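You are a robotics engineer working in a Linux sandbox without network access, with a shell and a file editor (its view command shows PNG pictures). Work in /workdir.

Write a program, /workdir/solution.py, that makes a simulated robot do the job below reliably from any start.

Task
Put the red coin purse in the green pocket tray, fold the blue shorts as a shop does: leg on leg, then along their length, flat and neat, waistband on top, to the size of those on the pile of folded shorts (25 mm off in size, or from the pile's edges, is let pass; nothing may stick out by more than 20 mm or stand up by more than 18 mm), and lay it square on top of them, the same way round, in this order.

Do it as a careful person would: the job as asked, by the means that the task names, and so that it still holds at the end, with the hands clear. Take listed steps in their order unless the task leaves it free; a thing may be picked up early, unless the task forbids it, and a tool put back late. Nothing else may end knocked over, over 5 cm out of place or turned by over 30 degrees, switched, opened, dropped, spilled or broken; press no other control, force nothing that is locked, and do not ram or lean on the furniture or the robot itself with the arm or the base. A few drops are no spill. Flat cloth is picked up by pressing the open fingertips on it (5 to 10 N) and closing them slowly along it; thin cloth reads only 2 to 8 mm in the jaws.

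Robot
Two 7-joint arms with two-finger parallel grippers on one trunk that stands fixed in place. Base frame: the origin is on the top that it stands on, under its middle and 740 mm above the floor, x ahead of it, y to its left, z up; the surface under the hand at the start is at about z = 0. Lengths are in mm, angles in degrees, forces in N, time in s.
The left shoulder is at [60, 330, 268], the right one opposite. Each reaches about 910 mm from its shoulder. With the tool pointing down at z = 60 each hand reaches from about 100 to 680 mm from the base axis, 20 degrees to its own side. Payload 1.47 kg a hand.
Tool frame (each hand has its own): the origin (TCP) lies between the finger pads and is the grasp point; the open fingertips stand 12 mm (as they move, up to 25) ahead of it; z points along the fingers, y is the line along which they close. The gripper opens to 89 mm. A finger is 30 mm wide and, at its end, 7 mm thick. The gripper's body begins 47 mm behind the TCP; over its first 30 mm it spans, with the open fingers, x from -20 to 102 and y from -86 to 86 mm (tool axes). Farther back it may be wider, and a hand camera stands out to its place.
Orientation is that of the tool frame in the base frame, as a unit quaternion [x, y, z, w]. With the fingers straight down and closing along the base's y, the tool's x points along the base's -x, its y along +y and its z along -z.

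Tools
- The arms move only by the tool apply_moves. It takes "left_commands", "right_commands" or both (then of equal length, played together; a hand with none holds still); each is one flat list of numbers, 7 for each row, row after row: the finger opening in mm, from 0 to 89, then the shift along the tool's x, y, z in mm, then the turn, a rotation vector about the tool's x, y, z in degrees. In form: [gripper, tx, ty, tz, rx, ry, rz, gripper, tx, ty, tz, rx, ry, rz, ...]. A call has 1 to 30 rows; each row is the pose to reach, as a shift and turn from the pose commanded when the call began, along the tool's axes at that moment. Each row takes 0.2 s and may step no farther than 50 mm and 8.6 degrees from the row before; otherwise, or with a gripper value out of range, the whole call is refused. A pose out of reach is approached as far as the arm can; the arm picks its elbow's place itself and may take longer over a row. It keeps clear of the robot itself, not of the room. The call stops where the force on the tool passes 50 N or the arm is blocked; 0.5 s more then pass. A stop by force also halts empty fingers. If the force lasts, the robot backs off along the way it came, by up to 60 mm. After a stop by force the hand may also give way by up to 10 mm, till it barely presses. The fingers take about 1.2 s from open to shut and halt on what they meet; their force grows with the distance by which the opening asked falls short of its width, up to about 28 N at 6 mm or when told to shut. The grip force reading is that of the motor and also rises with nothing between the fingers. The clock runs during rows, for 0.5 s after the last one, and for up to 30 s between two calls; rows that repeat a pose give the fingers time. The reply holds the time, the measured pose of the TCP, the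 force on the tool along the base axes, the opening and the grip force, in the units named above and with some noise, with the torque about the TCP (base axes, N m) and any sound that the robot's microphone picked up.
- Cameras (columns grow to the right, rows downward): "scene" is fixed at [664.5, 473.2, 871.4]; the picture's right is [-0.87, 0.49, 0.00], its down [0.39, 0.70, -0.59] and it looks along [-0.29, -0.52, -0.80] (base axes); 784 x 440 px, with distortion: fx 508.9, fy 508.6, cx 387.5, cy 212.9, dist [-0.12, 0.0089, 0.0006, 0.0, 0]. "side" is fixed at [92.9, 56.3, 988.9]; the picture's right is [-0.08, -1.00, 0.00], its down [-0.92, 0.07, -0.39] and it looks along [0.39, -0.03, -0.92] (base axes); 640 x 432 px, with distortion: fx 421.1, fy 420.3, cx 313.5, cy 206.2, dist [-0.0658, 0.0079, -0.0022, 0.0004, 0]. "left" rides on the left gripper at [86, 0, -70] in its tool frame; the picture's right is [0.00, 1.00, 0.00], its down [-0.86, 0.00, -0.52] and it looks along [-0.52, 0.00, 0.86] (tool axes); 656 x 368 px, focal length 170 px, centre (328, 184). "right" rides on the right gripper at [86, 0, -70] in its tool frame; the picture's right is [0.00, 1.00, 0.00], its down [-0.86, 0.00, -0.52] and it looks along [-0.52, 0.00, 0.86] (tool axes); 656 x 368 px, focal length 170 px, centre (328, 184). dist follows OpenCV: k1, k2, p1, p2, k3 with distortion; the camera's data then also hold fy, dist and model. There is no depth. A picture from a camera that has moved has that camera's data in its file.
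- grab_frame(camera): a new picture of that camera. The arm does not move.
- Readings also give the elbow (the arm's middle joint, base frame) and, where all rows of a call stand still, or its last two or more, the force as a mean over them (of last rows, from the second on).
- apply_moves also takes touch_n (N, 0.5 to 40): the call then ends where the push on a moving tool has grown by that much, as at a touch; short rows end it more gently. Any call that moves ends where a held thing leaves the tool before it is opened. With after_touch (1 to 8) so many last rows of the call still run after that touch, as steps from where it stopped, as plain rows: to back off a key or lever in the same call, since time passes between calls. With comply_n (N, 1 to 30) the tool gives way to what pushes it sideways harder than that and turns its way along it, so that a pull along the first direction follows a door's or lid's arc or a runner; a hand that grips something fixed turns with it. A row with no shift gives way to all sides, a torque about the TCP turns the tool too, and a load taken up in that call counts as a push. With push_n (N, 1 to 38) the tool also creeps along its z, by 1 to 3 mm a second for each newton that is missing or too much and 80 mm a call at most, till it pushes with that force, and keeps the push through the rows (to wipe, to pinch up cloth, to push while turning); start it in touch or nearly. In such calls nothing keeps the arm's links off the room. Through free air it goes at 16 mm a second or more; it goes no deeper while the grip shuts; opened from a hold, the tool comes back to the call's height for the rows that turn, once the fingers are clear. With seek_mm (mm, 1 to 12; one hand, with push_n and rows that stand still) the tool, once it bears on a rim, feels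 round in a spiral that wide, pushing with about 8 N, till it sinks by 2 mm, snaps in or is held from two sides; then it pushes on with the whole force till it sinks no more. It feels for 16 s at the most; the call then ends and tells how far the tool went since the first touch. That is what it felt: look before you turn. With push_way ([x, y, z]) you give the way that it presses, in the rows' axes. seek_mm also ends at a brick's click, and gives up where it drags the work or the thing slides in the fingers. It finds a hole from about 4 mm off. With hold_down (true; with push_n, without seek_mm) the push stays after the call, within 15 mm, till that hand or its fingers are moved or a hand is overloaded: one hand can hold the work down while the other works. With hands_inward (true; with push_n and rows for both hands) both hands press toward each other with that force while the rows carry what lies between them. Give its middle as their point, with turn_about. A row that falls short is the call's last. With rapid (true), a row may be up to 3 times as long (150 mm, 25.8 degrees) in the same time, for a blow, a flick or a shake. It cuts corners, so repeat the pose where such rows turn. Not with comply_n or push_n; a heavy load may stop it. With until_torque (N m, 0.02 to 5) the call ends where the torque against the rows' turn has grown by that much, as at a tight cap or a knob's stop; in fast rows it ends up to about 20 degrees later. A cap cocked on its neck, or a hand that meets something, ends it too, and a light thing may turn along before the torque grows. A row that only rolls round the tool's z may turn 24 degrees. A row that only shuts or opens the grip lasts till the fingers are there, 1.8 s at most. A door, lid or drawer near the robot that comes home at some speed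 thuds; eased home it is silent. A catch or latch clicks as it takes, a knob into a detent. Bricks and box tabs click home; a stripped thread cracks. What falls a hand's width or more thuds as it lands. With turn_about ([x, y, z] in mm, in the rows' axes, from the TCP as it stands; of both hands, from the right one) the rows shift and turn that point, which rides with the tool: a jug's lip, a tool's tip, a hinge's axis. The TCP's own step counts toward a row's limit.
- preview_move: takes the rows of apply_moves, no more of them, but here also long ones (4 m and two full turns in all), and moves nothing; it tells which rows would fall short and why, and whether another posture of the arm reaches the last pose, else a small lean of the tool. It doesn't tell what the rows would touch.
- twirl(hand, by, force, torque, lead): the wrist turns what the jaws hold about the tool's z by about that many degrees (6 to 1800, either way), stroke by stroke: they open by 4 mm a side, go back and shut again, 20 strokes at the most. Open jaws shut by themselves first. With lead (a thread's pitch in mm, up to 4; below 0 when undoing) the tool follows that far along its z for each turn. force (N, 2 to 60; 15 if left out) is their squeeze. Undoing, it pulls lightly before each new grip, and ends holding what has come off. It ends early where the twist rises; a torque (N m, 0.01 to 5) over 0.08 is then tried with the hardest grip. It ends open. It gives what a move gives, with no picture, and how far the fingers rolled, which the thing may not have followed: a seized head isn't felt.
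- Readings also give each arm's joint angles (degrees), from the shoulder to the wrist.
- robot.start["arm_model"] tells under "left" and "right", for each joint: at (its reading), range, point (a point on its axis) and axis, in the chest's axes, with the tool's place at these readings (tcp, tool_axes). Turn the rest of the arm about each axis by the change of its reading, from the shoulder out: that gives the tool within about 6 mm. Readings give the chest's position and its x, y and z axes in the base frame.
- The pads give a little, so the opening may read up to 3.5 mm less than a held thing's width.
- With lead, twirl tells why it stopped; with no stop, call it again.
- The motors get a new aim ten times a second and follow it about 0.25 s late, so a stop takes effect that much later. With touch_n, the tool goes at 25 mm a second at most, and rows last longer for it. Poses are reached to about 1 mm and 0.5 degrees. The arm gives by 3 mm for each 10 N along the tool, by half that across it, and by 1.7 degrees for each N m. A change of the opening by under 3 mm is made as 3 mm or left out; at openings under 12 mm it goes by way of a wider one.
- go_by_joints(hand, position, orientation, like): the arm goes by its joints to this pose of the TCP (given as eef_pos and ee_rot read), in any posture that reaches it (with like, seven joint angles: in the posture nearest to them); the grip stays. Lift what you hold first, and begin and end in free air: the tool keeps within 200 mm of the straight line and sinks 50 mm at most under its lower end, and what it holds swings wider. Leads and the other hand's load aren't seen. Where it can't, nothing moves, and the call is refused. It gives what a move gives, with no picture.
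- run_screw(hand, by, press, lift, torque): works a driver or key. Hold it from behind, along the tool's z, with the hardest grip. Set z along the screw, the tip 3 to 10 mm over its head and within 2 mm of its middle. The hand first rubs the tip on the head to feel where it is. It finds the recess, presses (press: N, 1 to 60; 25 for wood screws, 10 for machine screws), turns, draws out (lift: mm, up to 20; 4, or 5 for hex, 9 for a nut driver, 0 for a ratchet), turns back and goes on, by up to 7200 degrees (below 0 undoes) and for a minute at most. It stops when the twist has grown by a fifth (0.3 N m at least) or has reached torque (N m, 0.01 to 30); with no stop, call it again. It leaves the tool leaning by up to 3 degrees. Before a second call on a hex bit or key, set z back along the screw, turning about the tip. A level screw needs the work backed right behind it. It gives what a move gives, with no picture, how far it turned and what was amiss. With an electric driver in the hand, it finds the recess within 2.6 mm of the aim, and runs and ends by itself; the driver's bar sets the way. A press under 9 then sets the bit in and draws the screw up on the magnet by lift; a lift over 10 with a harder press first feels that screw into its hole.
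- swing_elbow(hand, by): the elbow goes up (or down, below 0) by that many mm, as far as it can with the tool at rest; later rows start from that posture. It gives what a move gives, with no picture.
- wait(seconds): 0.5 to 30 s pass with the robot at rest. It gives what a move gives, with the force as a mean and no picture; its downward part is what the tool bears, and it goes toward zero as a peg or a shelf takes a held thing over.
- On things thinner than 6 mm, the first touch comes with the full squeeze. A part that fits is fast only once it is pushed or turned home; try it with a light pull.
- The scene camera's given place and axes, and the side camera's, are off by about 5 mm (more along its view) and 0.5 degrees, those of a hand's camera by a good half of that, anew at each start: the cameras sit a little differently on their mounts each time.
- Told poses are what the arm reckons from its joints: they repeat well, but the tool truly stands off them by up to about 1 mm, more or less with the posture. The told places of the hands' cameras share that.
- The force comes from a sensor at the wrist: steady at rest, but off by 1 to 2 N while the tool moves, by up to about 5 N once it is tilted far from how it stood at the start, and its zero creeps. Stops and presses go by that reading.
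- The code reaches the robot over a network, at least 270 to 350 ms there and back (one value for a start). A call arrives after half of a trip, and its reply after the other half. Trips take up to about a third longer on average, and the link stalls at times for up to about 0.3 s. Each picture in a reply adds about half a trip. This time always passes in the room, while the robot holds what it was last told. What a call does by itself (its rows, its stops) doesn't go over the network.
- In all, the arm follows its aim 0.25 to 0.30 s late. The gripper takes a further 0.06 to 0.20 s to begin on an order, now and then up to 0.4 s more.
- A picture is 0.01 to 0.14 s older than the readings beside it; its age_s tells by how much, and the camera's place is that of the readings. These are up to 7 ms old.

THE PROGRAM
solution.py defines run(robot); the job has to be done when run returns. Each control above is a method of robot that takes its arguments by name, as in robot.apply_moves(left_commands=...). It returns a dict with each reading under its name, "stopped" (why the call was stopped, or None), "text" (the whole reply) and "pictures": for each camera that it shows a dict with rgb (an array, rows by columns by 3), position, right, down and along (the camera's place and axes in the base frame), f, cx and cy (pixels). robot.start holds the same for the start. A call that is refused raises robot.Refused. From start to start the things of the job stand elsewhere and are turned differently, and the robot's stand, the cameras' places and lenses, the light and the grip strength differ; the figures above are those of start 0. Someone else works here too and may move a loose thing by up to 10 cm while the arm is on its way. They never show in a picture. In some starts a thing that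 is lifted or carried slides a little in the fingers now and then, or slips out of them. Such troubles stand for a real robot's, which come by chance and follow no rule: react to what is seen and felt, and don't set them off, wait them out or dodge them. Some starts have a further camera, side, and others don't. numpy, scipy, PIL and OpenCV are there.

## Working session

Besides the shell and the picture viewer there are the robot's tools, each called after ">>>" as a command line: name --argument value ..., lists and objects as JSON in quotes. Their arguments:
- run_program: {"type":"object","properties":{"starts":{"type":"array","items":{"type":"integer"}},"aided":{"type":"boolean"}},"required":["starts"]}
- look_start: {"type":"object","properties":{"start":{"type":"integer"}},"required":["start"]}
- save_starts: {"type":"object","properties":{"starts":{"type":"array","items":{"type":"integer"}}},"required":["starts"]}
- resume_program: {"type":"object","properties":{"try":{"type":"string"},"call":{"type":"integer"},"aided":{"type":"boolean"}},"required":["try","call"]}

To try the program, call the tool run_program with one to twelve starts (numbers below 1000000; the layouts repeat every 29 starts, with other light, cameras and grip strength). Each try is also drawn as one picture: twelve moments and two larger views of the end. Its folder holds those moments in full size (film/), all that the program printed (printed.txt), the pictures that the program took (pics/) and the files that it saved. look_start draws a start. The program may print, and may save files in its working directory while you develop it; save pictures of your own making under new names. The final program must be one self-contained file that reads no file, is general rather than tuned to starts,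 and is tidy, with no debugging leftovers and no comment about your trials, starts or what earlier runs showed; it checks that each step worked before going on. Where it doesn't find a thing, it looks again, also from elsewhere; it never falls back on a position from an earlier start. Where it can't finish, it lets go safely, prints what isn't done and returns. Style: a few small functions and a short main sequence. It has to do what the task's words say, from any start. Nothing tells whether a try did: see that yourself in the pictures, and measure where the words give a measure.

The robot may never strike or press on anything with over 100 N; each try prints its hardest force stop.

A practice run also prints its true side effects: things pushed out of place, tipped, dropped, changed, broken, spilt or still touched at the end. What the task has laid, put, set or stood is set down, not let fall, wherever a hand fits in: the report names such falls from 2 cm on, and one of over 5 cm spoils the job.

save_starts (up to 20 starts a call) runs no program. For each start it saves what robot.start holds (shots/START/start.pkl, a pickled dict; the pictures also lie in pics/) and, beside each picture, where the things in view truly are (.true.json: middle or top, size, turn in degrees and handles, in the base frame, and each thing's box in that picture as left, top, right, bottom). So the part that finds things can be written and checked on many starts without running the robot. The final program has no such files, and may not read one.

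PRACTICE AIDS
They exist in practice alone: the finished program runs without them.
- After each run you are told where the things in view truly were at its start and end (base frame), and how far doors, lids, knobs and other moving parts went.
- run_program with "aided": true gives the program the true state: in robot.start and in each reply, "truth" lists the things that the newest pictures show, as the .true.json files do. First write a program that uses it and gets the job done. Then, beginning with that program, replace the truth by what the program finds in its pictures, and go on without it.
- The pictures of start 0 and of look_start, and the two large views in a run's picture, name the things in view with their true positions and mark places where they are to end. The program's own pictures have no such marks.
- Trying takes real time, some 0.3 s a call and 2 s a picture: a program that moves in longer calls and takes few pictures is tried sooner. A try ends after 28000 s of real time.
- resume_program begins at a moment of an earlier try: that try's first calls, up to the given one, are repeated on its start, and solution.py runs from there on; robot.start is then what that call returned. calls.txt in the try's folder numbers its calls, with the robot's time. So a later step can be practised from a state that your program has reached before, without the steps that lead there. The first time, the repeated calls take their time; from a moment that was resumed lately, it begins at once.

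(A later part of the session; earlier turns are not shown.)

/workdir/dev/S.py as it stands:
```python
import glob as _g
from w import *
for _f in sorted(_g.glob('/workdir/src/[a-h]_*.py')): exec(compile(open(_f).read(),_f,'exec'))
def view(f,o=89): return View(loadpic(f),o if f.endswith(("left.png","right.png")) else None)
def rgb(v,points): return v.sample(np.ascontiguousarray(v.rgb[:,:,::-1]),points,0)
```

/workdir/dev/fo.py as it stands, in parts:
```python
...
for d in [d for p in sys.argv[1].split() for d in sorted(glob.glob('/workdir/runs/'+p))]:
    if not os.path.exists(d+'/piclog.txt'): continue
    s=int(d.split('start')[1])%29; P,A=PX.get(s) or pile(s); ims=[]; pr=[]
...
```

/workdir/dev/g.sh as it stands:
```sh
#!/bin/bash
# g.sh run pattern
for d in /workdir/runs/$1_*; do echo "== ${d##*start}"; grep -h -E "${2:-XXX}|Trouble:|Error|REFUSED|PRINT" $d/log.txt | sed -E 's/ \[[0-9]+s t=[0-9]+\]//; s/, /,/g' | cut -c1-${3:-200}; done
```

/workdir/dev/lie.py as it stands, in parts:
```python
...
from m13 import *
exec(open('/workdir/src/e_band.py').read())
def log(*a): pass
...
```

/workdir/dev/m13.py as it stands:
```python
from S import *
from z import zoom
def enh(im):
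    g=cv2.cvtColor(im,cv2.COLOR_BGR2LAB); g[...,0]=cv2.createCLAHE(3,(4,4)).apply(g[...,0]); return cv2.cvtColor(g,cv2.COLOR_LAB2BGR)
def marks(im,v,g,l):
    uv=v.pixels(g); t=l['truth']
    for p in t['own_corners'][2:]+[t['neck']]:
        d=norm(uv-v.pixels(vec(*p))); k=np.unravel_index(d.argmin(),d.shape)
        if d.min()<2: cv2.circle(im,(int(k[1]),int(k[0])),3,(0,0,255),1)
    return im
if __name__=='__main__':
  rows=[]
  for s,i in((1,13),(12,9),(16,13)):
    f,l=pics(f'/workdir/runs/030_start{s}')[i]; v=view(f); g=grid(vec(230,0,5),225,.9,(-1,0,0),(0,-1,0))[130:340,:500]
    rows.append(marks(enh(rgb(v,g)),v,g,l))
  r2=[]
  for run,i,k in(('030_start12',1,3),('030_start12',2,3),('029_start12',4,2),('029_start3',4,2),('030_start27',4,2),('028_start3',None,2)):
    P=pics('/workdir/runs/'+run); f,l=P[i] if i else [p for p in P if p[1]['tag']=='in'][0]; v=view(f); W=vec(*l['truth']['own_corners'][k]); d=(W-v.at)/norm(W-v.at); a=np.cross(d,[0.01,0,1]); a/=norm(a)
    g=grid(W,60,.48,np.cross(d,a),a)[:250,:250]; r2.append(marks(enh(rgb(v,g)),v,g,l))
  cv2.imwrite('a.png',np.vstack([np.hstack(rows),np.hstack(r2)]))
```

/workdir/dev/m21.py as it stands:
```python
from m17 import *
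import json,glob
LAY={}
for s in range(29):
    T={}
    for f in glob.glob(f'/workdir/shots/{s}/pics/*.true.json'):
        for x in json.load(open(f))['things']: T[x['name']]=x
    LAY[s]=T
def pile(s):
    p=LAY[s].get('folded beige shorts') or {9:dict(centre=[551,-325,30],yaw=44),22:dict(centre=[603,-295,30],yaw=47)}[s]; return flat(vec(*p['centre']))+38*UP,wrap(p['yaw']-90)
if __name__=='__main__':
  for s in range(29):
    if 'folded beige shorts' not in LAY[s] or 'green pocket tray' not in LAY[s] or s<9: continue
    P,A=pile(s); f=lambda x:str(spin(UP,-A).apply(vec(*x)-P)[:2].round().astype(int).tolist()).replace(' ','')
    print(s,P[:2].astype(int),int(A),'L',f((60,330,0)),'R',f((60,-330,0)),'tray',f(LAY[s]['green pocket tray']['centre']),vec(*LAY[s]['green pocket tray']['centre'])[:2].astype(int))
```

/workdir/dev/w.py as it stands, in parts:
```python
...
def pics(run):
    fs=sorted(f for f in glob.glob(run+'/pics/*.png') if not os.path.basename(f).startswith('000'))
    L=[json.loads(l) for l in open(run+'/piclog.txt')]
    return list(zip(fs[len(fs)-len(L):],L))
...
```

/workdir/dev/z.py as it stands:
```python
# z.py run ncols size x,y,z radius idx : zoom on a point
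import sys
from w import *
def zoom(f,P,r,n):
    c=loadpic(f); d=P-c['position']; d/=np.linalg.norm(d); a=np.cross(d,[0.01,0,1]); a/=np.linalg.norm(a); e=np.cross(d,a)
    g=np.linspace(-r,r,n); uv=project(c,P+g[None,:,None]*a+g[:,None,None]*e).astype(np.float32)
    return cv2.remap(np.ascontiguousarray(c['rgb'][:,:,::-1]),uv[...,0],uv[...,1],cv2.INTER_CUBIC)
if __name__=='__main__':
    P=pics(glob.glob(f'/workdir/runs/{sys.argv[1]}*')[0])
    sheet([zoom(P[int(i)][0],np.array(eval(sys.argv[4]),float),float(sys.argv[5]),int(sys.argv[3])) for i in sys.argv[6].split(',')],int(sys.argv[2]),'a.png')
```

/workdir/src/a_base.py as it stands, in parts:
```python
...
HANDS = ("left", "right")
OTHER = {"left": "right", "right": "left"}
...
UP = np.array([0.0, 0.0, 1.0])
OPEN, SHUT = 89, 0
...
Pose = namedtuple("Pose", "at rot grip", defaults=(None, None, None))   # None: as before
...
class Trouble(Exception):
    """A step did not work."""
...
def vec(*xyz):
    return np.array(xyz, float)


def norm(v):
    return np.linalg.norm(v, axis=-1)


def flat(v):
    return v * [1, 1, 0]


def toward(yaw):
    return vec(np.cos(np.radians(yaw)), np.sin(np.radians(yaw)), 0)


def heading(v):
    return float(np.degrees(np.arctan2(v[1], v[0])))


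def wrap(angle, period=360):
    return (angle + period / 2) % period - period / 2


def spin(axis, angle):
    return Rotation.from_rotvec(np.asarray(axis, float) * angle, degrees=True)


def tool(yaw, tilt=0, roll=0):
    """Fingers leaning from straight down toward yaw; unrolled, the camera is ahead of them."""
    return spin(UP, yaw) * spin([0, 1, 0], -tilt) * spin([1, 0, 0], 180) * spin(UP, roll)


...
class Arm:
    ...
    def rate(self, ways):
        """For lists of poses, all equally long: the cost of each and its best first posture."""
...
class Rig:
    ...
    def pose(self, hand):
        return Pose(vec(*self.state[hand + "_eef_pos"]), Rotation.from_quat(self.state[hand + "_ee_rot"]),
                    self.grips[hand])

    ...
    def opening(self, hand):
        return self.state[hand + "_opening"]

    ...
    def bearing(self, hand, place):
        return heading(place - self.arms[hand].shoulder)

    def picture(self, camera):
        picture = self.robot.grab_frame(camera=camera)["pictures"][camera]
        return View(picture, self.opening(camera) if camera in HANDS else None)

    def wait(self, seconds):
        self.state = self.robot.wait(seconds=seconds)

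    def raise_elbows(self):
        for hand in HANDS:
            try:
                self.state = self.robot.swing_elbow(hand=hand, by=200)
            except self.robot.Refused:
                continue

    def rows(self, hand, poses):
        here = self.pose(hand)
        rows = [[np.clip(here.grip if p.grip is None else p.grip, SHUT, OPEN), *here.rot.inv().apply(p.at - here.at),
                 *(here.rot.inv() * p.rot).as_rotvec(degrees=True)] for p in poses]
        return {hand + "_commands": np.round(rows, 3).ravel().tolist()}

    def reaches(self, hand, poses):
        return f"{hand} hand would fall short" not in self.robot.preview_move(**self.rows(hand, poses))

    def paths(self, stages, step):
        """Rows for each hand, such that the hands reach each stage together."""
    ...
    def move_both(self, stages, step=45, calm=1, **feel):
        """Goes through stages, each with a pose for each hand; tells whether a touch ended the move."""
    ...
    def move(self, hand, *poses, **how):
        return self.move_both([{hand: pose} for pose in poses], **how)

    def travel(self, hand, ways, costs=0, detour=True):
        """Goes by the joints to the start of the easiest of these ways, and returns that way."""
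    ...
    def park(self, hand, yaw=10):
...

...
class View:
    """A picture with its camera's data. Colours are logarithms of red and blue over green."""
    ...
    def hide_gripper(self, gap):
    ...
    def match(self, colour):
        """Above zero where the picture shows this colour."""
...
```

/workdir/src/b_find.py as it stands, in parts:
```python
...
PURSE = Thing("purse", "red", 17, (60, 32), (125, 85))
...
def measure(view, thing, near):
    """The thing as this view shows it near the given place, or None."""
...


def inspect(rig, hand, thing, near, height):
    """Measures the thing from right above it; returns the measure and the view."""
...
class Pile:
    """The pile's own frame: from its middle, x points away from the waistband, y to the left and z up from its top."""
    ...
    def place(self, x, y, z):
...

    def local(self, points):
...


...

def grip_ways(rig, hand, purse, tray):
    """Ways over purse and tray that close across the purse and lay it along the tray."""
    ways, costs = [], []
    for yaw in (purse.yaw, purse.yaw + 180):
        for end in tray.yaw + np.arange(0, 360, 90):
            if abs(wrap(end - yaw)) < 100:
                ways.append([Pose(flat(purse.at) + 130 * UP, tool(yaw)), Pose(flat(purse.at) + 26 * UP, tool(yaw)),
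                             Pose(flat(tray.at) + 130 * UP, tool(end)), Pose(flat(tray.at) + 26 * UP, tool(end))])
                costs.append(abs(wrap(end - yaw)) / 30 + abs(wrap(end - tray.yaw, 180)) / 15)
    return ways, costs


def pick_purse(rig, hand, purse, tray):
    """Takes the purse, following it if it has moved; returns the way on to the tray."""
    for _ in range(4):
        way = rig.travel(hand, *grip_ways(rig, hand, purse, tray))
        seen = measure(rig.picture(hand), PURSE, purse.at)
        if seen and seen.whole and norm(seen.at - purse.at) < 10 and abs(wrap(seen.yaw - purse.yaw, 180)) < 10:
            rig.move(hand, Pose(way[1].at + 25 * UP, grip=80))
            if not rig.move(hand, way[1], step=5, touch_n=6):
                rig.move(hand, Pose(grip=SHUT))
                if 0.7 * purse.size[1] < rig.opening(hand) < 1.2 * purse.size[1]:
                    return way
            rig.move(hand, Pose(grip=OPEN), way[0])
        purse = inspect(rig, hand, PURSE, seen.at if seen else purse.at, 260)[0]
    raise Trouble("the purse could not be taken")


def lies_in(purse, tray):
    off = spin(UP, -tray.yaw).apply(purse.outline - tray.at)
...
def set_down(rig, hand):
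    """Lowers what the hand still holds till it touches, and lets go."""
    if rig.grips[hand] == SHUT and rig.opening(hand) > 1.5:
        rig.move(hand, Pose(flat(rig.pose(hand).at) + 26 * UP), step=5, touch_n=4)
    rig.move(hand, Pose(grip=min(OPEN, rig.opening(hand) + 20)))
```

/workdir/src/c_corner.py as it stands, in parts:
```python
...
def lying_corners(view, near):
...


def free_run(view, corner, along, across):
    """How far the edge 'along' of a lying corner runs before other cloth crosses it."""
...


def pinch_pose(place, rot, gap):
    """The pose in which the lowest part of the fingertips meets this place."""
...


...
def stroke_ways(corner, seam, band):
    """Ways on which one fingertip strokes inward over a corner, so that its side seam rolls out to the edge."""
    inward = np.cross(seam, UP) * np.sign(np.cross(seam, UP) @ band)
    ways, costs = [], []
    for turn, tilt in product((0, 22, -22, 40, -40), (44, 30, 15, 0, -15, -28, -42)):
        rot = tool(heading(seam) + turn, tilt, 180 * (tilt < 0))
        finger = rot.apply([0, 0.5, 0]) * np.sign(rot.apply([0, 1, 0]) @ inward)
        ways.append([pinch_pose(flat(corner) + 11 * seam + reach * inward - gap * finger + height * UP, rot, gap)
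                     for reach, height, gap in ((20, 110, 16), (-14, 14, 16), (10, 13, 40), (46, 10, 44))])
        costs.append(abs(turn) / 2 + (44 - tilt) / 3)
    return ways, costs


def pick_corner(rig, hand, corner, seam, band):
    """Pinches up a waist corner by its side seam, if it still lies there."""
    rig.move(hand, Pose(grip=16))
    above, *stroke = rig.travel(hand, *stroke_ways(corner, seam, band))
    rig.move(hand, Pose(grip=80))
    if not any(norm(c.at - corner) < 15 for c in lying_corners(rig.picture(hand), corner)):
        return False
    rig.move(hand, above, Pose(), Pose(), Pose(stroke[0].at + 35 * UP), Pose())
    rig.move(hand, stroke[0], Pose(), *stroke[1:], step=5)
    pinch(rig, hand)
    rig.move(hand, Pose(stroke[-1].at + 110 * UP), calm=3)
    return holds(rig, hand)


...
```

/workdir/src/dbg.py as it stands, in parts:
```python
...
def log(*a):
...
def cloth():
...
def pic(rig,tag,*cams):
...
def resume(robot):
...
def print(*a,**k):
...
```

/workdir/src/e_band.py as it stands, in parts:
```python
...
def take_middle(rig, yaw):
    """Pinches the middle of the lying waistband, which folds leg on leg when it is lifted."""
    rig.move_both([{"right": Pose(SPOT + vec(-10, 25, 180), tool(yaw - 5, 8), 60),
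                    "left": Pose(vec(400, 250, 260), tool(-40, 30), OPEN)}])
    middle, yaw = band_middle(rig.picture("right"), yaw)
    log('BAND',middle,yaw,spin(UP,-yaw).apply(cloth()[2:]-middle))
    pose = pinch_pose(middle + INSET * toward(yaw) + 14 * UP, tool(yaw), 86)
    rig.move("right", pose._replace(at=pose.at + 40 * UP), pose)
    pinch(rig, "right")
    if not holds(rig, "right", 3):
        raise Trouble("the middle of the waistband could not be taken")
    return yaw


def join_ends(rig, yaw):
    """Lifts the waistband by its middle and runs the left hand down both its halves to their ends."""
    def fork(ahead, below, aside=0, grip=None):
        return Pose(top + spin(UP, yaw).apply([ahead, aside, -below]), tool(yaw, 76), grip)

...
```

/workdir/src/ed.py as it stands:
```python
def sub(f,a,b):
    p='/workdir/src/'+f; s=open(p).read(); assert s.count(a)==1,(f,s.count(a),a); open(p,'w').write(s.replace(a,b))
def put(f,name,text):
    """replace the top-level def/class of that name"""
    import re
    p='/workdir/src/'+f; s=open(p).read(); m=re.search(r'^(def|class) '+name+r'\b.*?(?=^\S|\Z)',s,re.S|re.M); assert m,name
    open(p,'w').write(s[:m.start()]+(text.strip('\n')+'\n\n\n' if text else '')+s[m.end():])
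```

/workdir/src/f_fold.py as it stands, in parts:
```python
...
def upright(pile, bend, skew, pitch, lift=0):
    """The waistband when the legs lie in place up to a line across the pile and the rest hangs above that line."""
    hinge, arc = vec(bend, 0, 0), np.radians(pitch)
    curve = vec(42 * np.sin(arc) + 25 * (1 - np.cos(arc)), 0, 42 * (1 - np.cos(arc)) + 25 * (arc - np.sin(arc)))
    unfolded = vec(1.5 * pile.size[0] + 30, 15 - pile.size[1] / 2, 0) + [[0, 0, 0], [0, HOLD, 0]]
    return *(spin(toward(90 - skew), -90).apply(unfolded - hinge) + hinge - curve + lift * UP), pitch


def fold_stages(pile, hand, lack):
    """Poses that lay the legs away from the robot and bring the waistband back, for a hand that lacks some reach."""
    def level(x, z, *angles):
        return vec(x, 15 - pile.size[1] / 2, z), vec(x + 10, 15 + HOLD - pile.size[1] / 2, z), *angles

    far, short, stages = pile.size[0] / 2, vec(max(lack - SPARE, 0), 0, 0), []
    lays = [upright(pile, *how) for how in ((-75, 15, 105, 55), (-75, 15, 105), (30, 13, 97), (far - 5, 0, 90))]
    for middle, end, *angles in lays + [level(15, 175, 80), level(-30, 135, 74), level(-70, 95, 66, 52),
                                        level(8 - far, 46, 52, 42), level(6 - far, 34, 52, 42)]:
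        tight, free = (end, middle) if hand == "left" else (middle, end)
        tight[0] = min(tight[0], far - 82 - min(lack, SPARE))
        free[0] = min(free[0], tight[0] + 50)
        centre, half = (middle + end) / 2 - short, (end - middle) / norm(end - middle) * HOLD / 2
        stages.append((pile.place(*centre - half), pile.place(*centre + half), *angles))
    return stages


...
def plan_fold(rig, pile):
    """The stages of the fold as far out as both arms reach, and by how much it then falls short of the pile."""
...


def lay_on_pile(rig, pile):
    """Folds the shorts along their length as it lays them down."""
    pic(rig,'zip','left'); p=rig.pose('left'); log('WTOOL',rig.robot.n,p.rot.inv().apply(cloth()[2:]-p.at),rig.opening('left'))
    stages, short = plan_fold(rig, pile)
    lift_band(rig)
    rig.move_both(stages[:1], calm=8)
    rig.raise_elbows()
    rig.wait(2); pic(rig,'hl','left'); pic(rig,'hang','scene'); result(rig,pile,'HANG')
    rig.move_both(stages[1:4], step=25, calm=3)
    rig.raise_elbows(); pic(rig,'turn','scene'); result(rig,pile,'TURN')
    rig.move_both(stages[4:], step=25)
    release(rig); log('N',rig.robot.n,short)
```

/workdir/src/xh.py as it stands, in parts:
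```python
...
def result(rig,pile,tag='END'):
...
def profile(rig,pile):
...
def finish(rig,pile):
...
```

```bash
cd /workdir/runs; f(){ sed -E 's/ \[[0-9]+s t=[0-9]+\]//; s/\[\[.*\]\]//' | cut -c1-230; }; grep -B4 CRASH 102_start45/log.txt | f; sed -n '/^#2[3-6]/p' 102_start30/log.txt | f;  grep -h -B1 -A1 "held thing left" 102_start{35,45}/log.txt | grep '^#' | f; cd ../dev; cat > m31.py <<'E'
from m13 import *
import sys; sys.path.insert(0,'/workdir'); import solution as S
P=pics('/workdir/runs/102_start29'); P=list(P); ims=[]
for f,l in P[1:3]:
    v=view(f); v2=S.View.__new__(S.View); v2.__dict__=v.__dict__; v2.hide_gripper(44)
    b=S.measure(v2,S.PURSE,vec(443,-11,0)); print(b and (b.at,b.size,b.yaw,b.whole))
    im=np.ascontiguousarray(v.rgb[:,:,::-1]); m=((v.match('red')>0)&(v2.sight>.5)).astype(np.uint8)
    cv2.drawContours(im,cv2.findContours(m,cv2.RETR_LIST,1)[0],-1,(0,255,255),1); ims.append(im[:,128:528])
cv2.imwrite('a.png',np.hstack(ims))
E
python3 m31.py
```

```text
#114 lift_band L(481 76 515) o=5.6 F(1 -1 0) q(-30 -24 41 97 -147 -39 108) R(482 -63 602) o=5.6 F(-0 2 -4) q(-91 -16 91 56 41 103 56) 
#115 lift_band L(487 103 568) o=5.2 F(1 1 -1) q(-39 -57 47 121 -146 1 112) R(487 -54 608) o=6.0 F(0 1 -3) q(-54 -19 52 80 58 88 28) 
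#116 lay_on_pile L(187 454 519) o=5.6 F(9 -14 -0) q(34 -90 21 162 -76 106 3) R(281 334 559) o=6.0 F(-8 16 -5) q(-109 -46 121 19 84 90 43) 
      ! ['right hand out of reach, approached as far as the arm can: row 15 (row 15: the arm is stretched; short by 12.0 mm and 1.0 degrees)']
CRASH Traceback (most recent call last):
#23 look* R(280 -335 312) o=88.8 F(-0 1 -0) q(-33 -81 14 158 24 82 -26) 
#24   pic6 right look  115.0
#25 look* R(200 -281 182) o=88.8 F(1 1 -0) q(31 -59 13 167 -7 86 129) 
#26   pic7 right look  115.0
#11 pick_purse R(309 -363 26) o=48.0 F(-0 -0 0) q(-46 -18 49 172 35 25 -12) 
#12 stow_purse R(314 -345 134) o=24.8 F(0 -0 -0) q(-38 -46 37 165 30 58 -16) stopped in row 5 (right hand): the held thing left the tool; the commanded pose is now the measured 
#13 set_down R(314 -345 44) o=0.0 F(0 -1 -1) q(-41 -24 47 170 35 32 -16) stopped in row 20 (right hand): the force on the tool changed by as much as was asked; the commanded
#11 pick_purse L(478 297 26) o=48.0 F(0 0 0) q(42 16 -36 139 21 29 24) 
#12 stow_purse L(382 349 150) o=8.8 F(-0 0 0) q(40 -31 -43 152 -26 54 20) stopped in row 8 (left hand): the held thing left the tool; the commanded pose is now the measured o
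#13 set_down L(382 349 26) o=0.0 F(0 -0 0) q(53 -2 -57 159 -5 22 4) 
(array([451.2109375 , -10.87861252,  17.        ]), array([78.99370575, 48.20212936]), 171.25383758544922, np.True_)
(array([435.67929077, -11.18743324,  17.        ]), array([79.23452759, 47.25713348]), 171.4163818359375, np.True_)
```

View /workdir/dev/a.png

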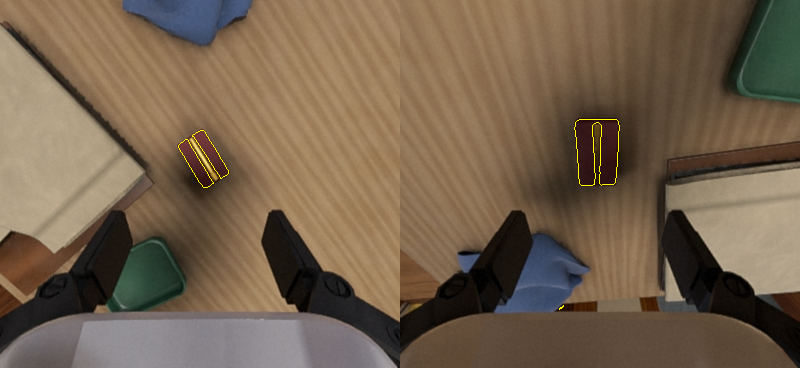

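```bash
cd /workdir/src; python3 - <<'E'
from ed import *
put('b_find.py','grip_ways','''
def grip_ways(rig, hand, purse, tray):
    """Ways over purse and tray that close across the purse and lay it along the tray."""
    ways, costs = [], []
    for yaw, end, lean in product(purse.yaw + vec(0, 180), tray.yaw + np.arange(0, 360, 90), (0, 10, 20, -12)):
        if abs(wrap(end - yaw)) < 100:
            rot = spin(toward(rig.bearing(hand, purse.at) + 90), lean) * tool(yaw)
            ways.append([Pose(flat(at) + height * UP, turned) for at, turned in
                         ((purse.at, rot), (tray.at, spin(UP, end - yaw) * rot)) for height in (130, 26 + abs(lean) / 3)])
            costs.append(abs(wrap(end - yaw)) / 30 + abs(wrap(end - tray.yaw, 180)) / 15 + 2 * abs(lean))
    return ways, costs
''')
put('b_find.py','pick_purse','''
def pick_purse(rig, hand, purse, tray):
    """Takes the purse, following it if it has moved; returns the way on to the tray."""
    for _ in range(3):
        way = rig.travel(hand, *grip_ways(rig, hand, purse, tray))
        seen = measure(rig.picture(hand), PURSE, purse.at)
        if seen and seen.whole and norm(seen.at - purse.at) < 28 and abs(wrap(seen.yaw - purse.yaw, 180)) < 12:
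            grip_at = way[1].at + 0.8 * (seen.at - purse.at)
            rig.move(hand, Pose(grip_at + 25 * UP, grip=82))
            if not rig.move(hand, Pose(grip_at), step=5, touch_n=6) or rig.pose(hand).at[2] < grip_at[2] + 5:
                rig.move(hand, Pose(grip=SHUT))
                if 0.7 * purse.size[1] < rig.opening(hand) < 1.2 * purse.size[1]:
                    return way
            rig.move(hand, Pose(grip=OPEN), way[0])
        purse = inspect(rig, hand, PURSE, seen.at if seen else purse.at, 260)[0]
    raise Trouble("the purse could not be taken")
''')
sub('b_find.py','''    if rig.grips[hand] == SHUT and rig.opening(hand) > 1.5:
        rig.move(hand, Pose(flat(rig.pose(hand).at) + 26''','''    rig.wait(1)
    if rig.grips[hand] == SHUT and rig.opening(hand) > 1.5:
        rig.move(hand, Pose(flat(rig.pose(hand).at) + 26''')
E
cat > x13.py <<'E'
def run(robot):
    rig=resume(robot); rig.grips=dict.fromkeys(HANDS,89); v=pic(rig,'x','right')
    corner=min(lying_corners(v,vec(208,-336,0)),key=lambda c:norm(c.at-vec(208,-336,0)))
    band,seam=min((corner.before,corner.after),(corner.after,corner.before),key=lambda e:free_run(v,corner.at,*e)); log('ST',corner.at,heading(band),heading(seam))
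    W,C=stroke_ways(corner.at,seam,band); names=list(product((0,22,-22,40,-40),(44,30,15,0,-15,-28,-42)))
    for hand in ('right','left'):
        rig.park(OTHER[hand],45); rig.move(hand,Pose(grip=16))
        st,po=rig.arms[hand].rate(W)
        for i in np.argsort(st+C)[:7]:
            f,*rest=W[i]
            try: rig.state=robot.go_by_joints(hand=hand,position=f.at.tolist(),orientation=f.rot.as_quat().tolist(),like=po[i].tolist())
            except robot.Refused: log('ST',hand,names[i],int(st[i]),'refused'); continue
            t=robot.preview_move(**rig.rows(hand,rest)); t2=robot.preview_move(**rig.rows(hand,[rest[0]._replace(at=rest[0].at+35*UP)]))
            log('ST',hand,names[i],int(st[i]),rest[0].at,str(t)[:150].replace('\n',' '),'||','short' in str(t2))
E
./mk x13.py
```

```text
(no output)
```

>>> resume_program --try "102_start30" --call 25 --aided true

```text
start 30: the program ran to its end; ended at 101 s after 37 calls; force stops 0; side effects: none; picture: runs/103_start30/film.png
truly, at the start (base frame, mm): red coin purse middle [208.0, -128.0, 10.0], turned 142.0 degrees; din dish top [370.0, 121.0, 4.0], turned 149.0 degrees; blue shorts middle [295.0, -381.0, 34.0], its own corners (two of the hem, then the upper outer ends) [[320.0, -421.0, 1.0], [405.0, -323.0, 1.0], [331.0, -250.0, 6.0], [208.0, -336.0, 2.0]], the middle of its top edge [334.0, -313.0, 1.0], 18% lying open; folded beige shorts middle [517.0, -83.0, 30.0], turned 44.0 degrees; folded grey shorts middle [539.0, -88.0, 14.0], turned 41.0 degrees; linen board middle [522.0, -82.0, 3.0], turned 43.0 degrees; green pocket tray middle [370.0, 121.0, 11.0], turned 149.0 degrees
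truly, at the end (base frame, mm): red coin purse middle [368.0, 120.0, 14.0], turned 59.0 degrees; din dish top [370.0, 121.0, 4.0], turned 149.0 degrees; blue shorts middle [295.0, -381.0, 34.0], its own corners (two of the hem, then the upper outer ends) [[320.0, -421.0, 1.0], [405.0, -323.0, 1.0], [331.0, -250.0, 6.0], [208.0, -336.0, 2.0]], the middle of its top edge [334.0, -313.0, 1.0], 18% lying open; folded beige shorts middle [517.0, -83.0, 30.0], turned 44.0 degrees; folded grey shorts middle [539.0, -88.0, 14.0], turned 41.0 degrees; linen board middle [522.0, -82.0, 3.0], turned 43.0 degrees
```

```bash
cd /workdir/src; grep -h "^ST\|CRASH" ../runs/103*/log.txt | cut -c1-220; grep -E "^#(7[89]|8[0-9]|90) " ../runs/102_start36/log.txt | cut -c1-60
cat > x14.py <<'E'
def run(robot):
    rig=resume(robot); pile=Pile.__new__(Pile); pile.at,pile.yaw,pile.size=vec(*PILE_AT[:2],38),PILE_AT[2],vec(274,304,0); pile.at=pile.place(0,-3,0)
    stages,short=plan_fold(rig,pile)
    R=lambda t:(pic(rig,'st','scene'),result(rig,pile,'ST '+t))
    R('hang'); pic(rig,'rc','right')
    rig.move_both(stages[1:3], step=25, calm=3); pic(rig,'rc','right')
    rig.move_both(stages[3:4], step=25, calm=3)
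    rig.raise_elbows(); R('turn'); pic(rig,'rc','right')
    rig.move_both(stages[4:5], step=25); pic(rig,'rc','right')
    rig.move_both(stages[5:], step=25); R('down'); pic(rig,'rc','right','left')
    def drawn(pose, out, up):
        yaw = heading(pose.rot.apply(UP))
        return Pose(pose.at - out * toward(yaw) + up * UP, spin(toward(yaw + 90), out / 2.3) * pose.rot, 22)
    for s in [{hand: drawn(rig.pose(hand), out, up) for hand in HANDS} for out, up in ((0, 0), (45, 4), (50, 130))]:
        rig.move_both([s],step=25); R('rel'); pic(rig,'rc','left')
E
./v 'PILE_AT=(586,-278,-45)' x14.py
```

```text
ST [197, -337, 10] 6.85 -82.44
ST right (-40, 44) 17 [181, -341, 42] {'stopped': None, 'text': 'every row is in reach', 'every row is in reach': '', 'truth': [{'name': 'red coin purse', 'centre': [368.0, 120.0, 14.0], ' || True
ST right (-22, 44) 28 [178, -342, 42] {'stopped': None, 'text': "right hand would fall short: row 1 (row 1: the arm would meet the robot's body; short by 42.0 mm and 0.0 degrees; another p || True
ST right (0, -42) 23 [177, -356, 42] {'stopped': None, 'text': 'every row is in reach', 'every row is in reach': '', 'truth': [{'name': 'red coin purse', 'centre': [368.0, 120.0, 14.0], ' || True
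ST right (22, -42) 16 [180, -358, 42] {'stopped': None, 'text': 'every row is in reach', 'every row is in reach': '', 'truth': [{'name': 'red coin purse', 'centre': [368.0, 120.0, 14.0], ' || True
ST right (-40, 30) 38 [177, -346, 42] {'stopped': None, 'text': "right hand would fall short: row 1 (row 1: the arm would meet the robot's body; short by 9.0 mm and 0.0 degrees; another po || True
ST right (0, 44) 65 [176, -345, 42] {'stopped': None, 'text': "right hand would fall short: row 1, 2 (row 1: the arm would meet the robot's body; short by 61.0 mm and 0.0 degrees; anothe || True
ST right (40, -42) 22 [183, -359, 42] {'stopped': None, 'text': 'every row is in reach', 'every row is in reach': '', 'truth': [{'name': 'red coin purse', 'centre': [368.0, 120.0, 14.0], ' || True
ST left (-40, 44) 46 [181, -341, 42] {'stopped': None, 'text': 'every row is in reach', 'every row is in reach': '', 'truth': [{'name': 'red coin purse', 'centre': [368.0, 120.0, 14.0], ' || True
ST left (0, 30) 68 refused
ST left (0, 0) 64 refused
ST left (0, 15) 70 refused
ST left (0, 44) 82 refused
ST left (-22, 44) 72 [178, -342, 42] {'stopped': None, 'text': "left hand would fall short: row 1, 2 (row 1: the arm would meet the robot's body; short by 23.0 mm and 0.0 degrees; another || True
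ST left (-22, 15) 63 refused
#78 [846s t=180] lift_band L(487 103 568) o=7.1 F(-2 4 -2) q
#79 [871s t=184] lay_on_pile L(612 -112 512) o=7.1 F(-8 2 -2
#80 [880s t=185] raise_elbows L(612 -112 512) o=7.1 F(-8 2 -
#81 [891s t=186] raise_elbows R(495 -210 549) o=7.6 F(7 3 -3
#82 [915s t=189] lay_on_pile 
#83   pic19 left hl [[615,-121,65],[684,-149,78],[608,-91,50
#84   pic20 scene hang [[615,-122,65],[685,-149,78],[608,-91
#85 [967s t=195] lay_on_pile L(645 -311 290) o=6.7 F(-2 3 -2
#86 [977s t=196] raise_elbows L(646 -310 290) o=6.7 F(-2 2 -
#87 [986s t=197] raise_elbows R(549 -453 292) o=7.6 F(2 2 -2
#88   pic21 scene turn [[608,-117,25],[683,-154,34],[643,-29
#89 [1022s t=202] lay_on_pile L(515 -189 66) o=6.7 F(0 1 0) 
#90 [1048s t=205] release L(473 -160 196) o=22.1 F(0 1 -0) q
```

```bash
cd /workdir/src; python3 - <<'E'
from ed import *
sub('a_base.py','self.robot.preview_move(**self.rows(hand, poses))','self.robot.preview_move(**self.rows(hand, poses))["text"]')
sub('c_corner.py','((20, 110, 16), (-14, 14, 16), (10, 13, 40), (46, 10, 44))','((20, 110, 16), (-14, 50, 16), (-14, 14, 16), (10, 13, 40), (46, 10, 44))')
sub('c_corner.py','above, *stroke = rig.travel','above, near, *stroke = rig.travel')
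sub('c_corner.py','Pose(stroke[0].at + 35 * UP), Pose())','near, Pose())')
E
./v 'PILE_AT=(586,-278,-45)' x14.py
```

```text
(no output)
```

>>> resume_program --try "102_start36" --call 82 --aided true

```text
start 36: the program ran to its end; ended at 217 s after 24 calls; force stops 0; side effects: none; picture: runs/104_start36/film.png
truly, at the start (base frame, mm): red coin purse middle [340.0, -341.0, 10.0], turned 115.0 degrees; din dish top [422.0, -88.0, 4.0], turned 152.0 degrees; blue shorts middle [347.0, -622.0, 34.0], its own corners (two of the hem, then the upper outer ends) [[373.0, -660.0, 1.0], [454.0, -559.0, 1.0], [377.0, -489.0, 5.0], [258.0, -581.0, 2.0]], the middle of its top edge [383.0, -552.0, 1.0], 18% lying open; green pocket tray middle [422.0, -88.0, 11.0], turned 152.0 degrees; folded beige shorts middle [586.0, -278.0, 30.0], turned 45.0 degrees; folded grey shorts middle [609.0, -282.0, 14.0], turned 42.0 degrees; linen board middle [591.0, -276.0, 3.0], turned 44.0 degrees
truly, at the end (base frame, mm): red coin purse middle [418.0, -90.0, 14.0], turned 61.0 degrees; din dish top [422.0, -87.0, 4.0], turned 152.0 degrees; blue shorts middle [567.0, -274.0, 53.0], its own corners (two of the hem, then the upper outer ends) [[598.0, -118.0, 8.0], [683.0, -155.0, 36.0], [477.0, -152.0, 51.0], [494.0, -156.0, 39.0]], the middle of its top edge [371.0, -297.0, 39.0], 31% lying open; green pocket tray middle [422.0, -87.0, 11.0], turned 152.0 degrees; folded beige shorts middle [586.0, -278.0, 30.0], turned 45.0 degrees; folded grey shorts middle [609.0, -282.0, 14.0], turned 42.0 degrees; linen board middle [591.0, -276.0, 3.0], turned 44.0 degrees; beige picnic tray middle [535.0, -390.0, -198.0], turned 135.0 degrees
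```

```bash
cd /workdir/dev; ./g.sh '104' "^(ST|CRASH)" 170; cat > tg.py <<'E'
# tg.py runs tags scale cols [cam]
import sys
from m13 import *
ims=[]; k=float(sys.argv[3])
for d in [d for p in sys.argv[1].split() for d in sorted(glob.glob('/workdir/runs/'+p))]:
    if not os.path.exists(d+'/piclog.txt'): continue
    for f,l in pics(d):
        if l['tag'] in sys.argv[2].split() and (len(sys.argv)<6 or l['cam'] in sys.argv[5]):
            v=view(f); im=enh(np.ascontiguousarray(v.rgb[:,:,::-1]))
            if abs(v.axes[0,2])>abs(v.axes[1,2]) and not os.environ.get('NOROT'): im=cv2.rotate(im,cv2.ROTATE_90_CLOCKWISE if v.axes[0,2]<0 else cv2.ROTATE_90_COUNTERCLOCKWISE)
            ims.append(cv2.putText(cv2.resize(im,None,fx=k,fy=k,interpolation=cv2.INTER_AREA),d[14:].replace('_start',':')+l['cam'][0],(2,14),0,.45,(0,255,255),1))
H,W=max(i.shape[0] for i in ims),max(i.shape[1] for i in ims); C=int(sys.argv[4])
rows=[np.hstack([np.pad(i,((0,max(j.shape[0] for j in ims[n:n+C])-i.shape[0]),(0,0),(0,0))) for i in ims[n:n+C]]) for n in range(0,len(ims),C)]
W=max(r.shape[1] for r in rows); cv2.imwrite('a.png',np.vstack([np.pad(r,((0,0),(0,W-r.shape[1]),(0,0))) for r in rows]))
E
python3 tg.py '104*' rc 0.6 5
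```

```text
== 36
ST hang [[-90,134,27],[-22,164,40],[-117,151,469],[-108,159,463],[-146,-5,517]] box [-146,-48] [-4,181] top 556.0
ST turn [[-96,135,-9],[-18,159,-2],[54,35,255],[66,44,253],[72,-150,256]] box [-106,-145] [130,161] top 298.0
ST down [[-95,135,-14],[-18,159,-2],[-119,26,37],[-112,35,29],[-127,-146,40]] box [-127,-154] [124,147] top 90.0
ST rel [[-95,135,-14],[-18,159,-2],[-123,26,38],[-117,35,28],[-127,-145,31]] box [-127,-154] [124,147] top 90.0
ST rel [[-104,124,-30],[-18,159,-2],[-163,12,24],[-152,24,2],[-139,-162,1]] box [-139,-162] [107,152] top 84.0
ST rel [[-105,125,-30],[-18,159,-2],[-166,15,13],[-151,24,1],[-139,-162,1]] box [-139,-162] [107,152] top 84.0
```

View /workdir/dev/a.png

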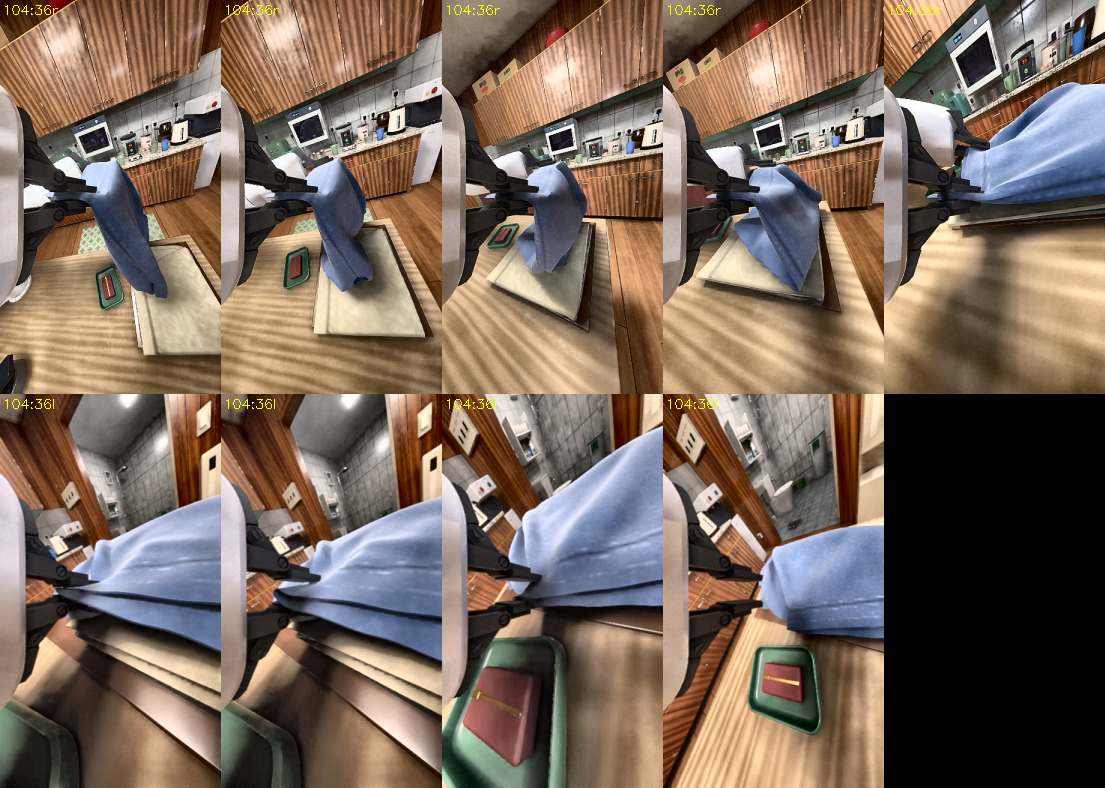

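```bash
cd /workdir/src; python3 - <<'E'
from ed import *
put('f_fold.py','release','''
def draw_out(rig, hand):
    """Opens the fingers a little and swings them out from under the cloth."""
    here = rig.pose(hand)
    yaw = heading(here.rot.apply(UP))
    rig.move(hand, *[Pose(here.at - out * toward(yaw) + up * UP, spin(toward(yaw + 90), out / 3) * here.rot, 22)
                     for out, up in ((0, 0), (0, 0), (60, 4), (65, 100))], step=25)


def release(rig, pile, short):
    """Lets go with the right hand, which then pins the cloth so that the left one does not drag it."""
    draw_out(rig, "right"); pic(rig,'st','scene'); result(rig,pile,'ST')
    rot = rig.pose("right").rot
    rig.move("right", *[pinch_pose(pile.place(-45 - short, -15, z), rot, 14) for z in (100, 45)])
    rig.move("right", Pose(rig.pose("right").at - 45 * UP), step=5, touch_n=4); pic(rig,'st','scene'); result(rig,pile,'ST')
    draw_out(rig, "left"); pic(rig,'st','scene'); result(rig,pile,'ST')
    rig.move_both([{hand: Pose(rig.pose(hand).at + 110 * UP - 40 * flat(rig.pose(hand).rot.apply(UP)), grip=None)
                    for hand in HANDS}, dict.fromkeys(HANDS, Pose(grip=OPEN))])
''')
sub('f_fold.py','release(rig); log','release(rig, pile, short); log')
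sub('f_fold.py',', grip=None)',')')
sub('f_fold.py','1.5 * pile.size[0] + 30','1.5 * pile.size[0] + 42')
sub('f_fold.py','((-75, 15, 105, 55), (-75, 15, 105), (30, 13, 97)','((far - 200, 15, 105, 55), (far - 200, 15, 105), (35, 13, 97)')
sub('f_fold.py','level(8 - far, 46, 52, 42), level(6 - far, 34, 52, 42)','level(4 - far, 46, 52, 42), level(2 - far, 34, 52, 42)')
sub('f_fold.py','vec(x + 10, 15','vec(x + 2, 15')
sub('f_fold.py',"""pic(rig,'hl','left'); pic(rig,'hang','scene')""","""pic(rig,'r0','right'); pic(rig,'hang','scene')""")
sub('f_fold.py',"""result(rig,pile,'TURN')
    rig.move_both(stages[4:], step=25)""","""result(rig,pile,'TURN'); pic(rig,'r3','right')
    rig.move_both(stages[4:5], step=25); pic(rig,'r4','right')
    rig.move_both(stages[5:], step=25)""")
sub('e_band.py','14 * UP, tool(yaw), 86)','14 * UP, tool(yaw + 3.3), 86)')
E
cat > x14.py <<'E'
def run(robot):
    rig=resume(robot); pile=Pile.__new__(Pile); pile.at,pile.yaw,pile.size=vec(*PILE_AT[:2],38),PILE_AT[2],vec(274,304,0); pile.at=pile.place(0,-3,0)
    stages,short=plan_fold(rig,pile)
    rig.move_both(stages[:1], calm=8); rig.wait(2); pic(rig,'hang','scene')
    rig.move_both(stages[1:4], step=25, calm=3)
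    rig.raise_elbows(); pic(rig,'turn','scene'); result(rig,pile,'TURN')
    rig.move_both(stages[4:], step=25); release(rig,pile,short); finish(rig,pile); profile(rig,pile)
E
./v 'PILE_AT=(586,-278,-45)' x14.py
```

```text
(no output)
```

>>> resume_program --try "102_start36" --call 82 --aided true

```text
start 36: the program ran to its end; ended at 237 s after 24 calls; force stops 0; side effects: none; picture: runs/105_start36/film.png
truly, at the start (base frame, mm): red coin purse middle [340.0, -341.0, 10.0], turned 115.0 degrees; din dish top [422.0, -88.0, 4.0], turned 152.0 degrees; blue shorts middle [347.0, -622.0, 34.0], its own corners (two of the hem, then the upper outer ends) [[373.0, -660.0, 1.0], [454.0, -559.0, 1.0], [377.0, -489.0, 5.0], [258.0, -581.0, 2.0]], the middle of its top edge [383.0, -552.0, 1.0], 18% lying open; green pocket tray middle [422.0, -88.0, 11.0], turned 152.0 degrees; folded beige shorts middle [586.0, -278.0, 30.0], turned 45.0 degrees; folded grey shorts middle [609.0, -282.0, 14.0], turned 42.0 degrees; linen board middle [591.0, -276.0, 3.0], turned 44.0 degrees
truly, at the end (base frame, mm): red coin purse middle [418.0, -90.0, 14.0], turned 61.0 degrees; din dish top [422.0, -87.0, 4.0], turned 152.0 degrees; blue shorts middle [581.0, -292.0, 53.0], its own corners (two of the hem, then the upper outer ends) [[630.0, -125.0, 46.0], [690.0, -162.0, 33.0], [497.0, -165.0, 48.0], [510.0, -167.0, 39.0]], the middle of its top edge [377.0, -300.0, 43.0], 32% lying open; folded beige shorts middle [586.0, -278.0, 30.0], turned 45.0 degrees; folded grey shorts middle [609.0, -282.0, 14.0], turned 42.0 degrees; linen board middle [591.0, -276.0, 3.0], turned 44.0 degrees; green pocket tray middle [422.0, -87.0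, 11.0], turned 152.0 degrees; beige picnic tray middle [535.0, -390.0, -198.0], turned 135.0 degrees
```

```bash
cd /workdir/dev; ./g.sh '105' "^(ST|END|CRASH)| release R" 170; python3 fo.py '105_*' 280
```

```text
== 36
ST [[-76,143,8],[-8,159,-5],[-132,21,37],[-124,31,29],[-132,-160,7]] box [-132,-160] [129,154] top 84.0
#11 release R(534 -263 105) o=13.7 F(0 -0 -0) q(-8 5 15 140 26 19 40) 
#12 release R(535 -263 76) o=13.2 F(1 -0 2) q(-8 10 16 141 29 14 37) stopped in row 9 (right hand): the force on the tool changed by as much as was asked; the commanded 
ST [[-77,142,8],[-8,159,-5],[-132,21,37],[-124,31,29],[-132,-160,6]] box [-132,-160] [129,154] top 84.0
ST [[-77,142,8],[-8,159,-5],[-142,19,16],[-133,27,2],[-132,-160,6]] box [-132,-160] [129,154] top 84.0
END [[-77,142,8],[-8,159,-5],[-143,20,10],[-132,28,1],[-132,-160,5]] box [-132,-160] [129,154] top 84.0
```

View /workdir/dev/a.png

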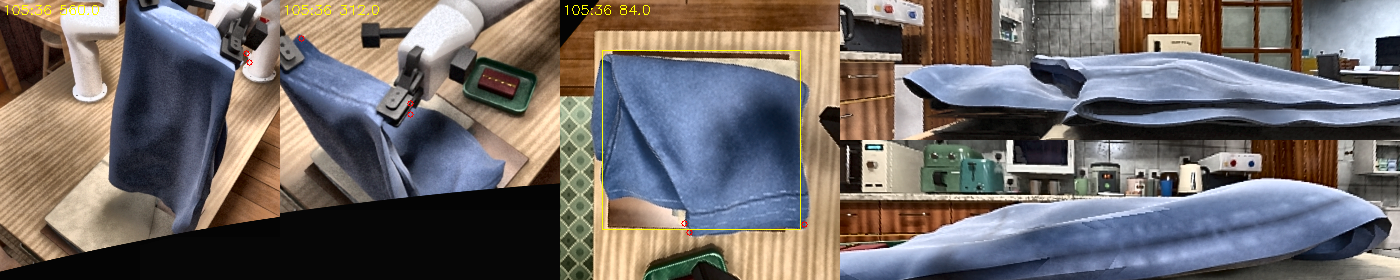

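```bash
cd /workdir/src; cat > x14.py <<'E'
def run(robot):
    rig=resume(robot); pile=Pile.__new__(Pile); pile.at,pile.yaw,pile.size=vec(*PILE_AT[:2],38),PILE_AT[2],vec(274,304,0); pile.at=pile.place(0,-3,0)
    stages,short=plan_fold(rig,pile); log('ST',short,[pile.local(s['left'].at).astype(int).tolist() for s in stages])
    rig.move_both(stages[:1], calm=8); rig.wait(2); pic(rig,'hang','scene')
    if FAST:
        rig.move_both(stages[1:2], step=25, calm=3); rig.raise_elbows()
        P=rig.paths(stages[2:6],5); n=len(P['left']); idx=[]; i=0; v=3
        while i<n-1: i=min(n-1,i+v); idx.append(i); v=min(v+4,FAST//5)
        log('ST',idx)
        rig.state=rig.robot.apply_moves(rapid=True,**{k:v for h in HANDS for k,v in rig.rows(h,[P[h][i] for i in idx]).items()})
    else:
        rig.move_both(stages[1:6], step=25, calm=3)
    rig.raise_elbows(); pic(rig,'turn','scene'); result(rig,pile,'TURN')
    rig.move_both(stages[6:], step=25); release(rig,pile,short); log('N',robot.n); finish(rig,pile); profile(rig,pile)
E
grep -E "^#8[12] " ../runs/102_start32/log.txt | cut -c1-50; ./v 'PILE_AT=(655,-358,-47); SPARE=120; FAST=0' x14.py
```

```text
#81 [918s t=182] raise_elbows R(558 -273 555) o=5.
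#82 [936s t=185] lay_on_pile 
```

>>> resume_program --try "102_start32" --call 82 --aided true

```text
start 32: the program ran to its end; ended at 235 s after 24 calls; force stops 0; side effects: none; picture: runs/106_start32/film.png
truly, at the start (base frame, mm): red coin purse middle [383.0, -444.0, 10.0], turned 132.0 degrees; din dish top [454.0, -200.0, 4.0], turned 131.0 degrees; blue shorts middle [416.0, -709.0, 34.0], its own corners (two of the hem, then the upper outer ends) [[444.0, -746.0, 1.0], [520.0, -640.0, 1.0], [440.0, -575.0, 5.0], [325.0, -671.0, 2.0]], the middle of its top edge [448.0, -638.0, 1.0], 18% lying open; green pocket tray middle [454.0, -200.0, 11.0], turned 131.0 degrees; folded beige shorts middle [655.0, -358.0, 30.0], turned 43.0 degrees
truly, at the end (base frame, mm): red coin purse middle [456.0, -199.0, 14.0], turned -139.0 degrees; din dish top [454.0, -200.0, 4.0], turned 131.0 degrees; blue shorts middle [626.0, -376.0, 54.0], its own corners (two of the hem, then the upper outer ends) [[628.0, -250.0, 46.0], [744.0, -249.0, 39.0], [565.0, -228.0, 35.0], [595.0, -245.0, 43.0]], the middle of its top edge [440.0, -351.0, 44.0], 31% lying open; folded beige shorts middle [655.0, -358.0, 30.0], turned 43.0 degrees; folded grey shorts middle [677.0, -365.0, 14.0], turned 41.0 degrees; linen board middle [660.0, -357.0, 3.0], turned 42.0 degrees; green pocket tray middle [454.0, -200.0, 11.0], turned 131.0 degrees
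```

```bash
cd /workdir/src; ./v 'PILE_AT=(655,-358,-47); SPARE=120; FAST=130' x14.py
```

```text
(no output)
```

>>> resume_program --try "102_start32" --call 82 --aided true

```text
start 32: the program ran to its end; ended at 235 s after 27 calls; force stops 0; side effects: none; picture: runs/107_start32/film.png
truly, at the start (base frame, mm): red coin purse middle [383.0, -444.0, 10.0], turned 132.0 degrees; din dish top [454.0, -200.0, 4.0], turned 131.0 degrees; blue shorts middle [416.0, -709.0, 34.0], its own corners (two of the hem, then the upper outer ends) [[444.0, -746.0, 1.0], [520.0, -640.0, 1.0], [440.0, -575.0, 5.0], [325.0, -671.0, 2.0]], the middle of its top edge [448.0, -638.0, 1.0], 18% lying open; green pocket tray middle [454.0, -200.0, 11.0], turned 131.0 degrees; folded beige shorts middle [655.0, -358.0, 30.0], turned 43.0 degrees
truly, at the end (base frame, mm): red coin purse middle [456.0, -199.0, 14.0], turned -139.0 degrees; din dish top [454.0, -200.0, 4.0], turned 131.0 degrees; blue shorts middle [635.0, -377.0, 55.0], its own corners (two of the hem, then the upper outer ends) [[629.0, -247.0, 45.0], [739.0, -254.0, 40.0], [572.0, -233.0, 40.0], [597.0, -248.0, 43.0]], the middle of its top edge [448.0, -357.0, 49.0], 30% lying open; folded beige shorts middle [655.0, -358.0, 30.0], turned 43.0 degrees; folded grey shorts middle [677.0, -365.0, 14.0], turned 41.0 degrees; linen board middle [660.0, -357.0, 3.0], turned 42.0 degrees; green pocket tray middle [454.0, -200.0, 11.0], turned 131.0 degrees
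```

```bash
cd /workdir/dev; ./g.sh '10[67]' "^(ST [0-9]|ST .[0-9]|TURN|END|CRASH|N )" 170; python3 fo.py '10[67]_*' 240
```

```text
== 32
ST 0 [[-86,145,476],[-86,145,421],[-13,108,339],[-12,13,264],[-13,14,172],[-16,15,131],[-57,15,90],[-121,15,38],[-123,15,26]]
TURN [[-95,58,12],[-19,142,1],[-34,36,137],[-5,43,128],[-39,-143,141]] box [-39,-153] [109,150] top 179.0
N 16
END [[-97,57,8],[-19,142,1],[-156,26,-3],[-124,36,5],[-152,-149,6]] box [-152,-154] [115,150] top 83.0
== 32
ST 0 [[-86,145,476],[-86,145,421],[-13,108,339],[-12,13,264],[-13,14,172],[-16,15,131],[-57,15,90],[-121,15,38],[-123,15,26]]
ST [3,10,21,36,55,78,90]
TURN [[-97,58,10],[-19,135,2],[-33,37,135],[-4,42,127],[-38,-145,142]] box [-45,-166] [114,146] top 180.0
N 19
END [[-99,60,7],[-19,135,2],[-148,28,2],[-120,36,5],[-142,-148,11]] box [-142,-159] [122,144] top 92.0
```

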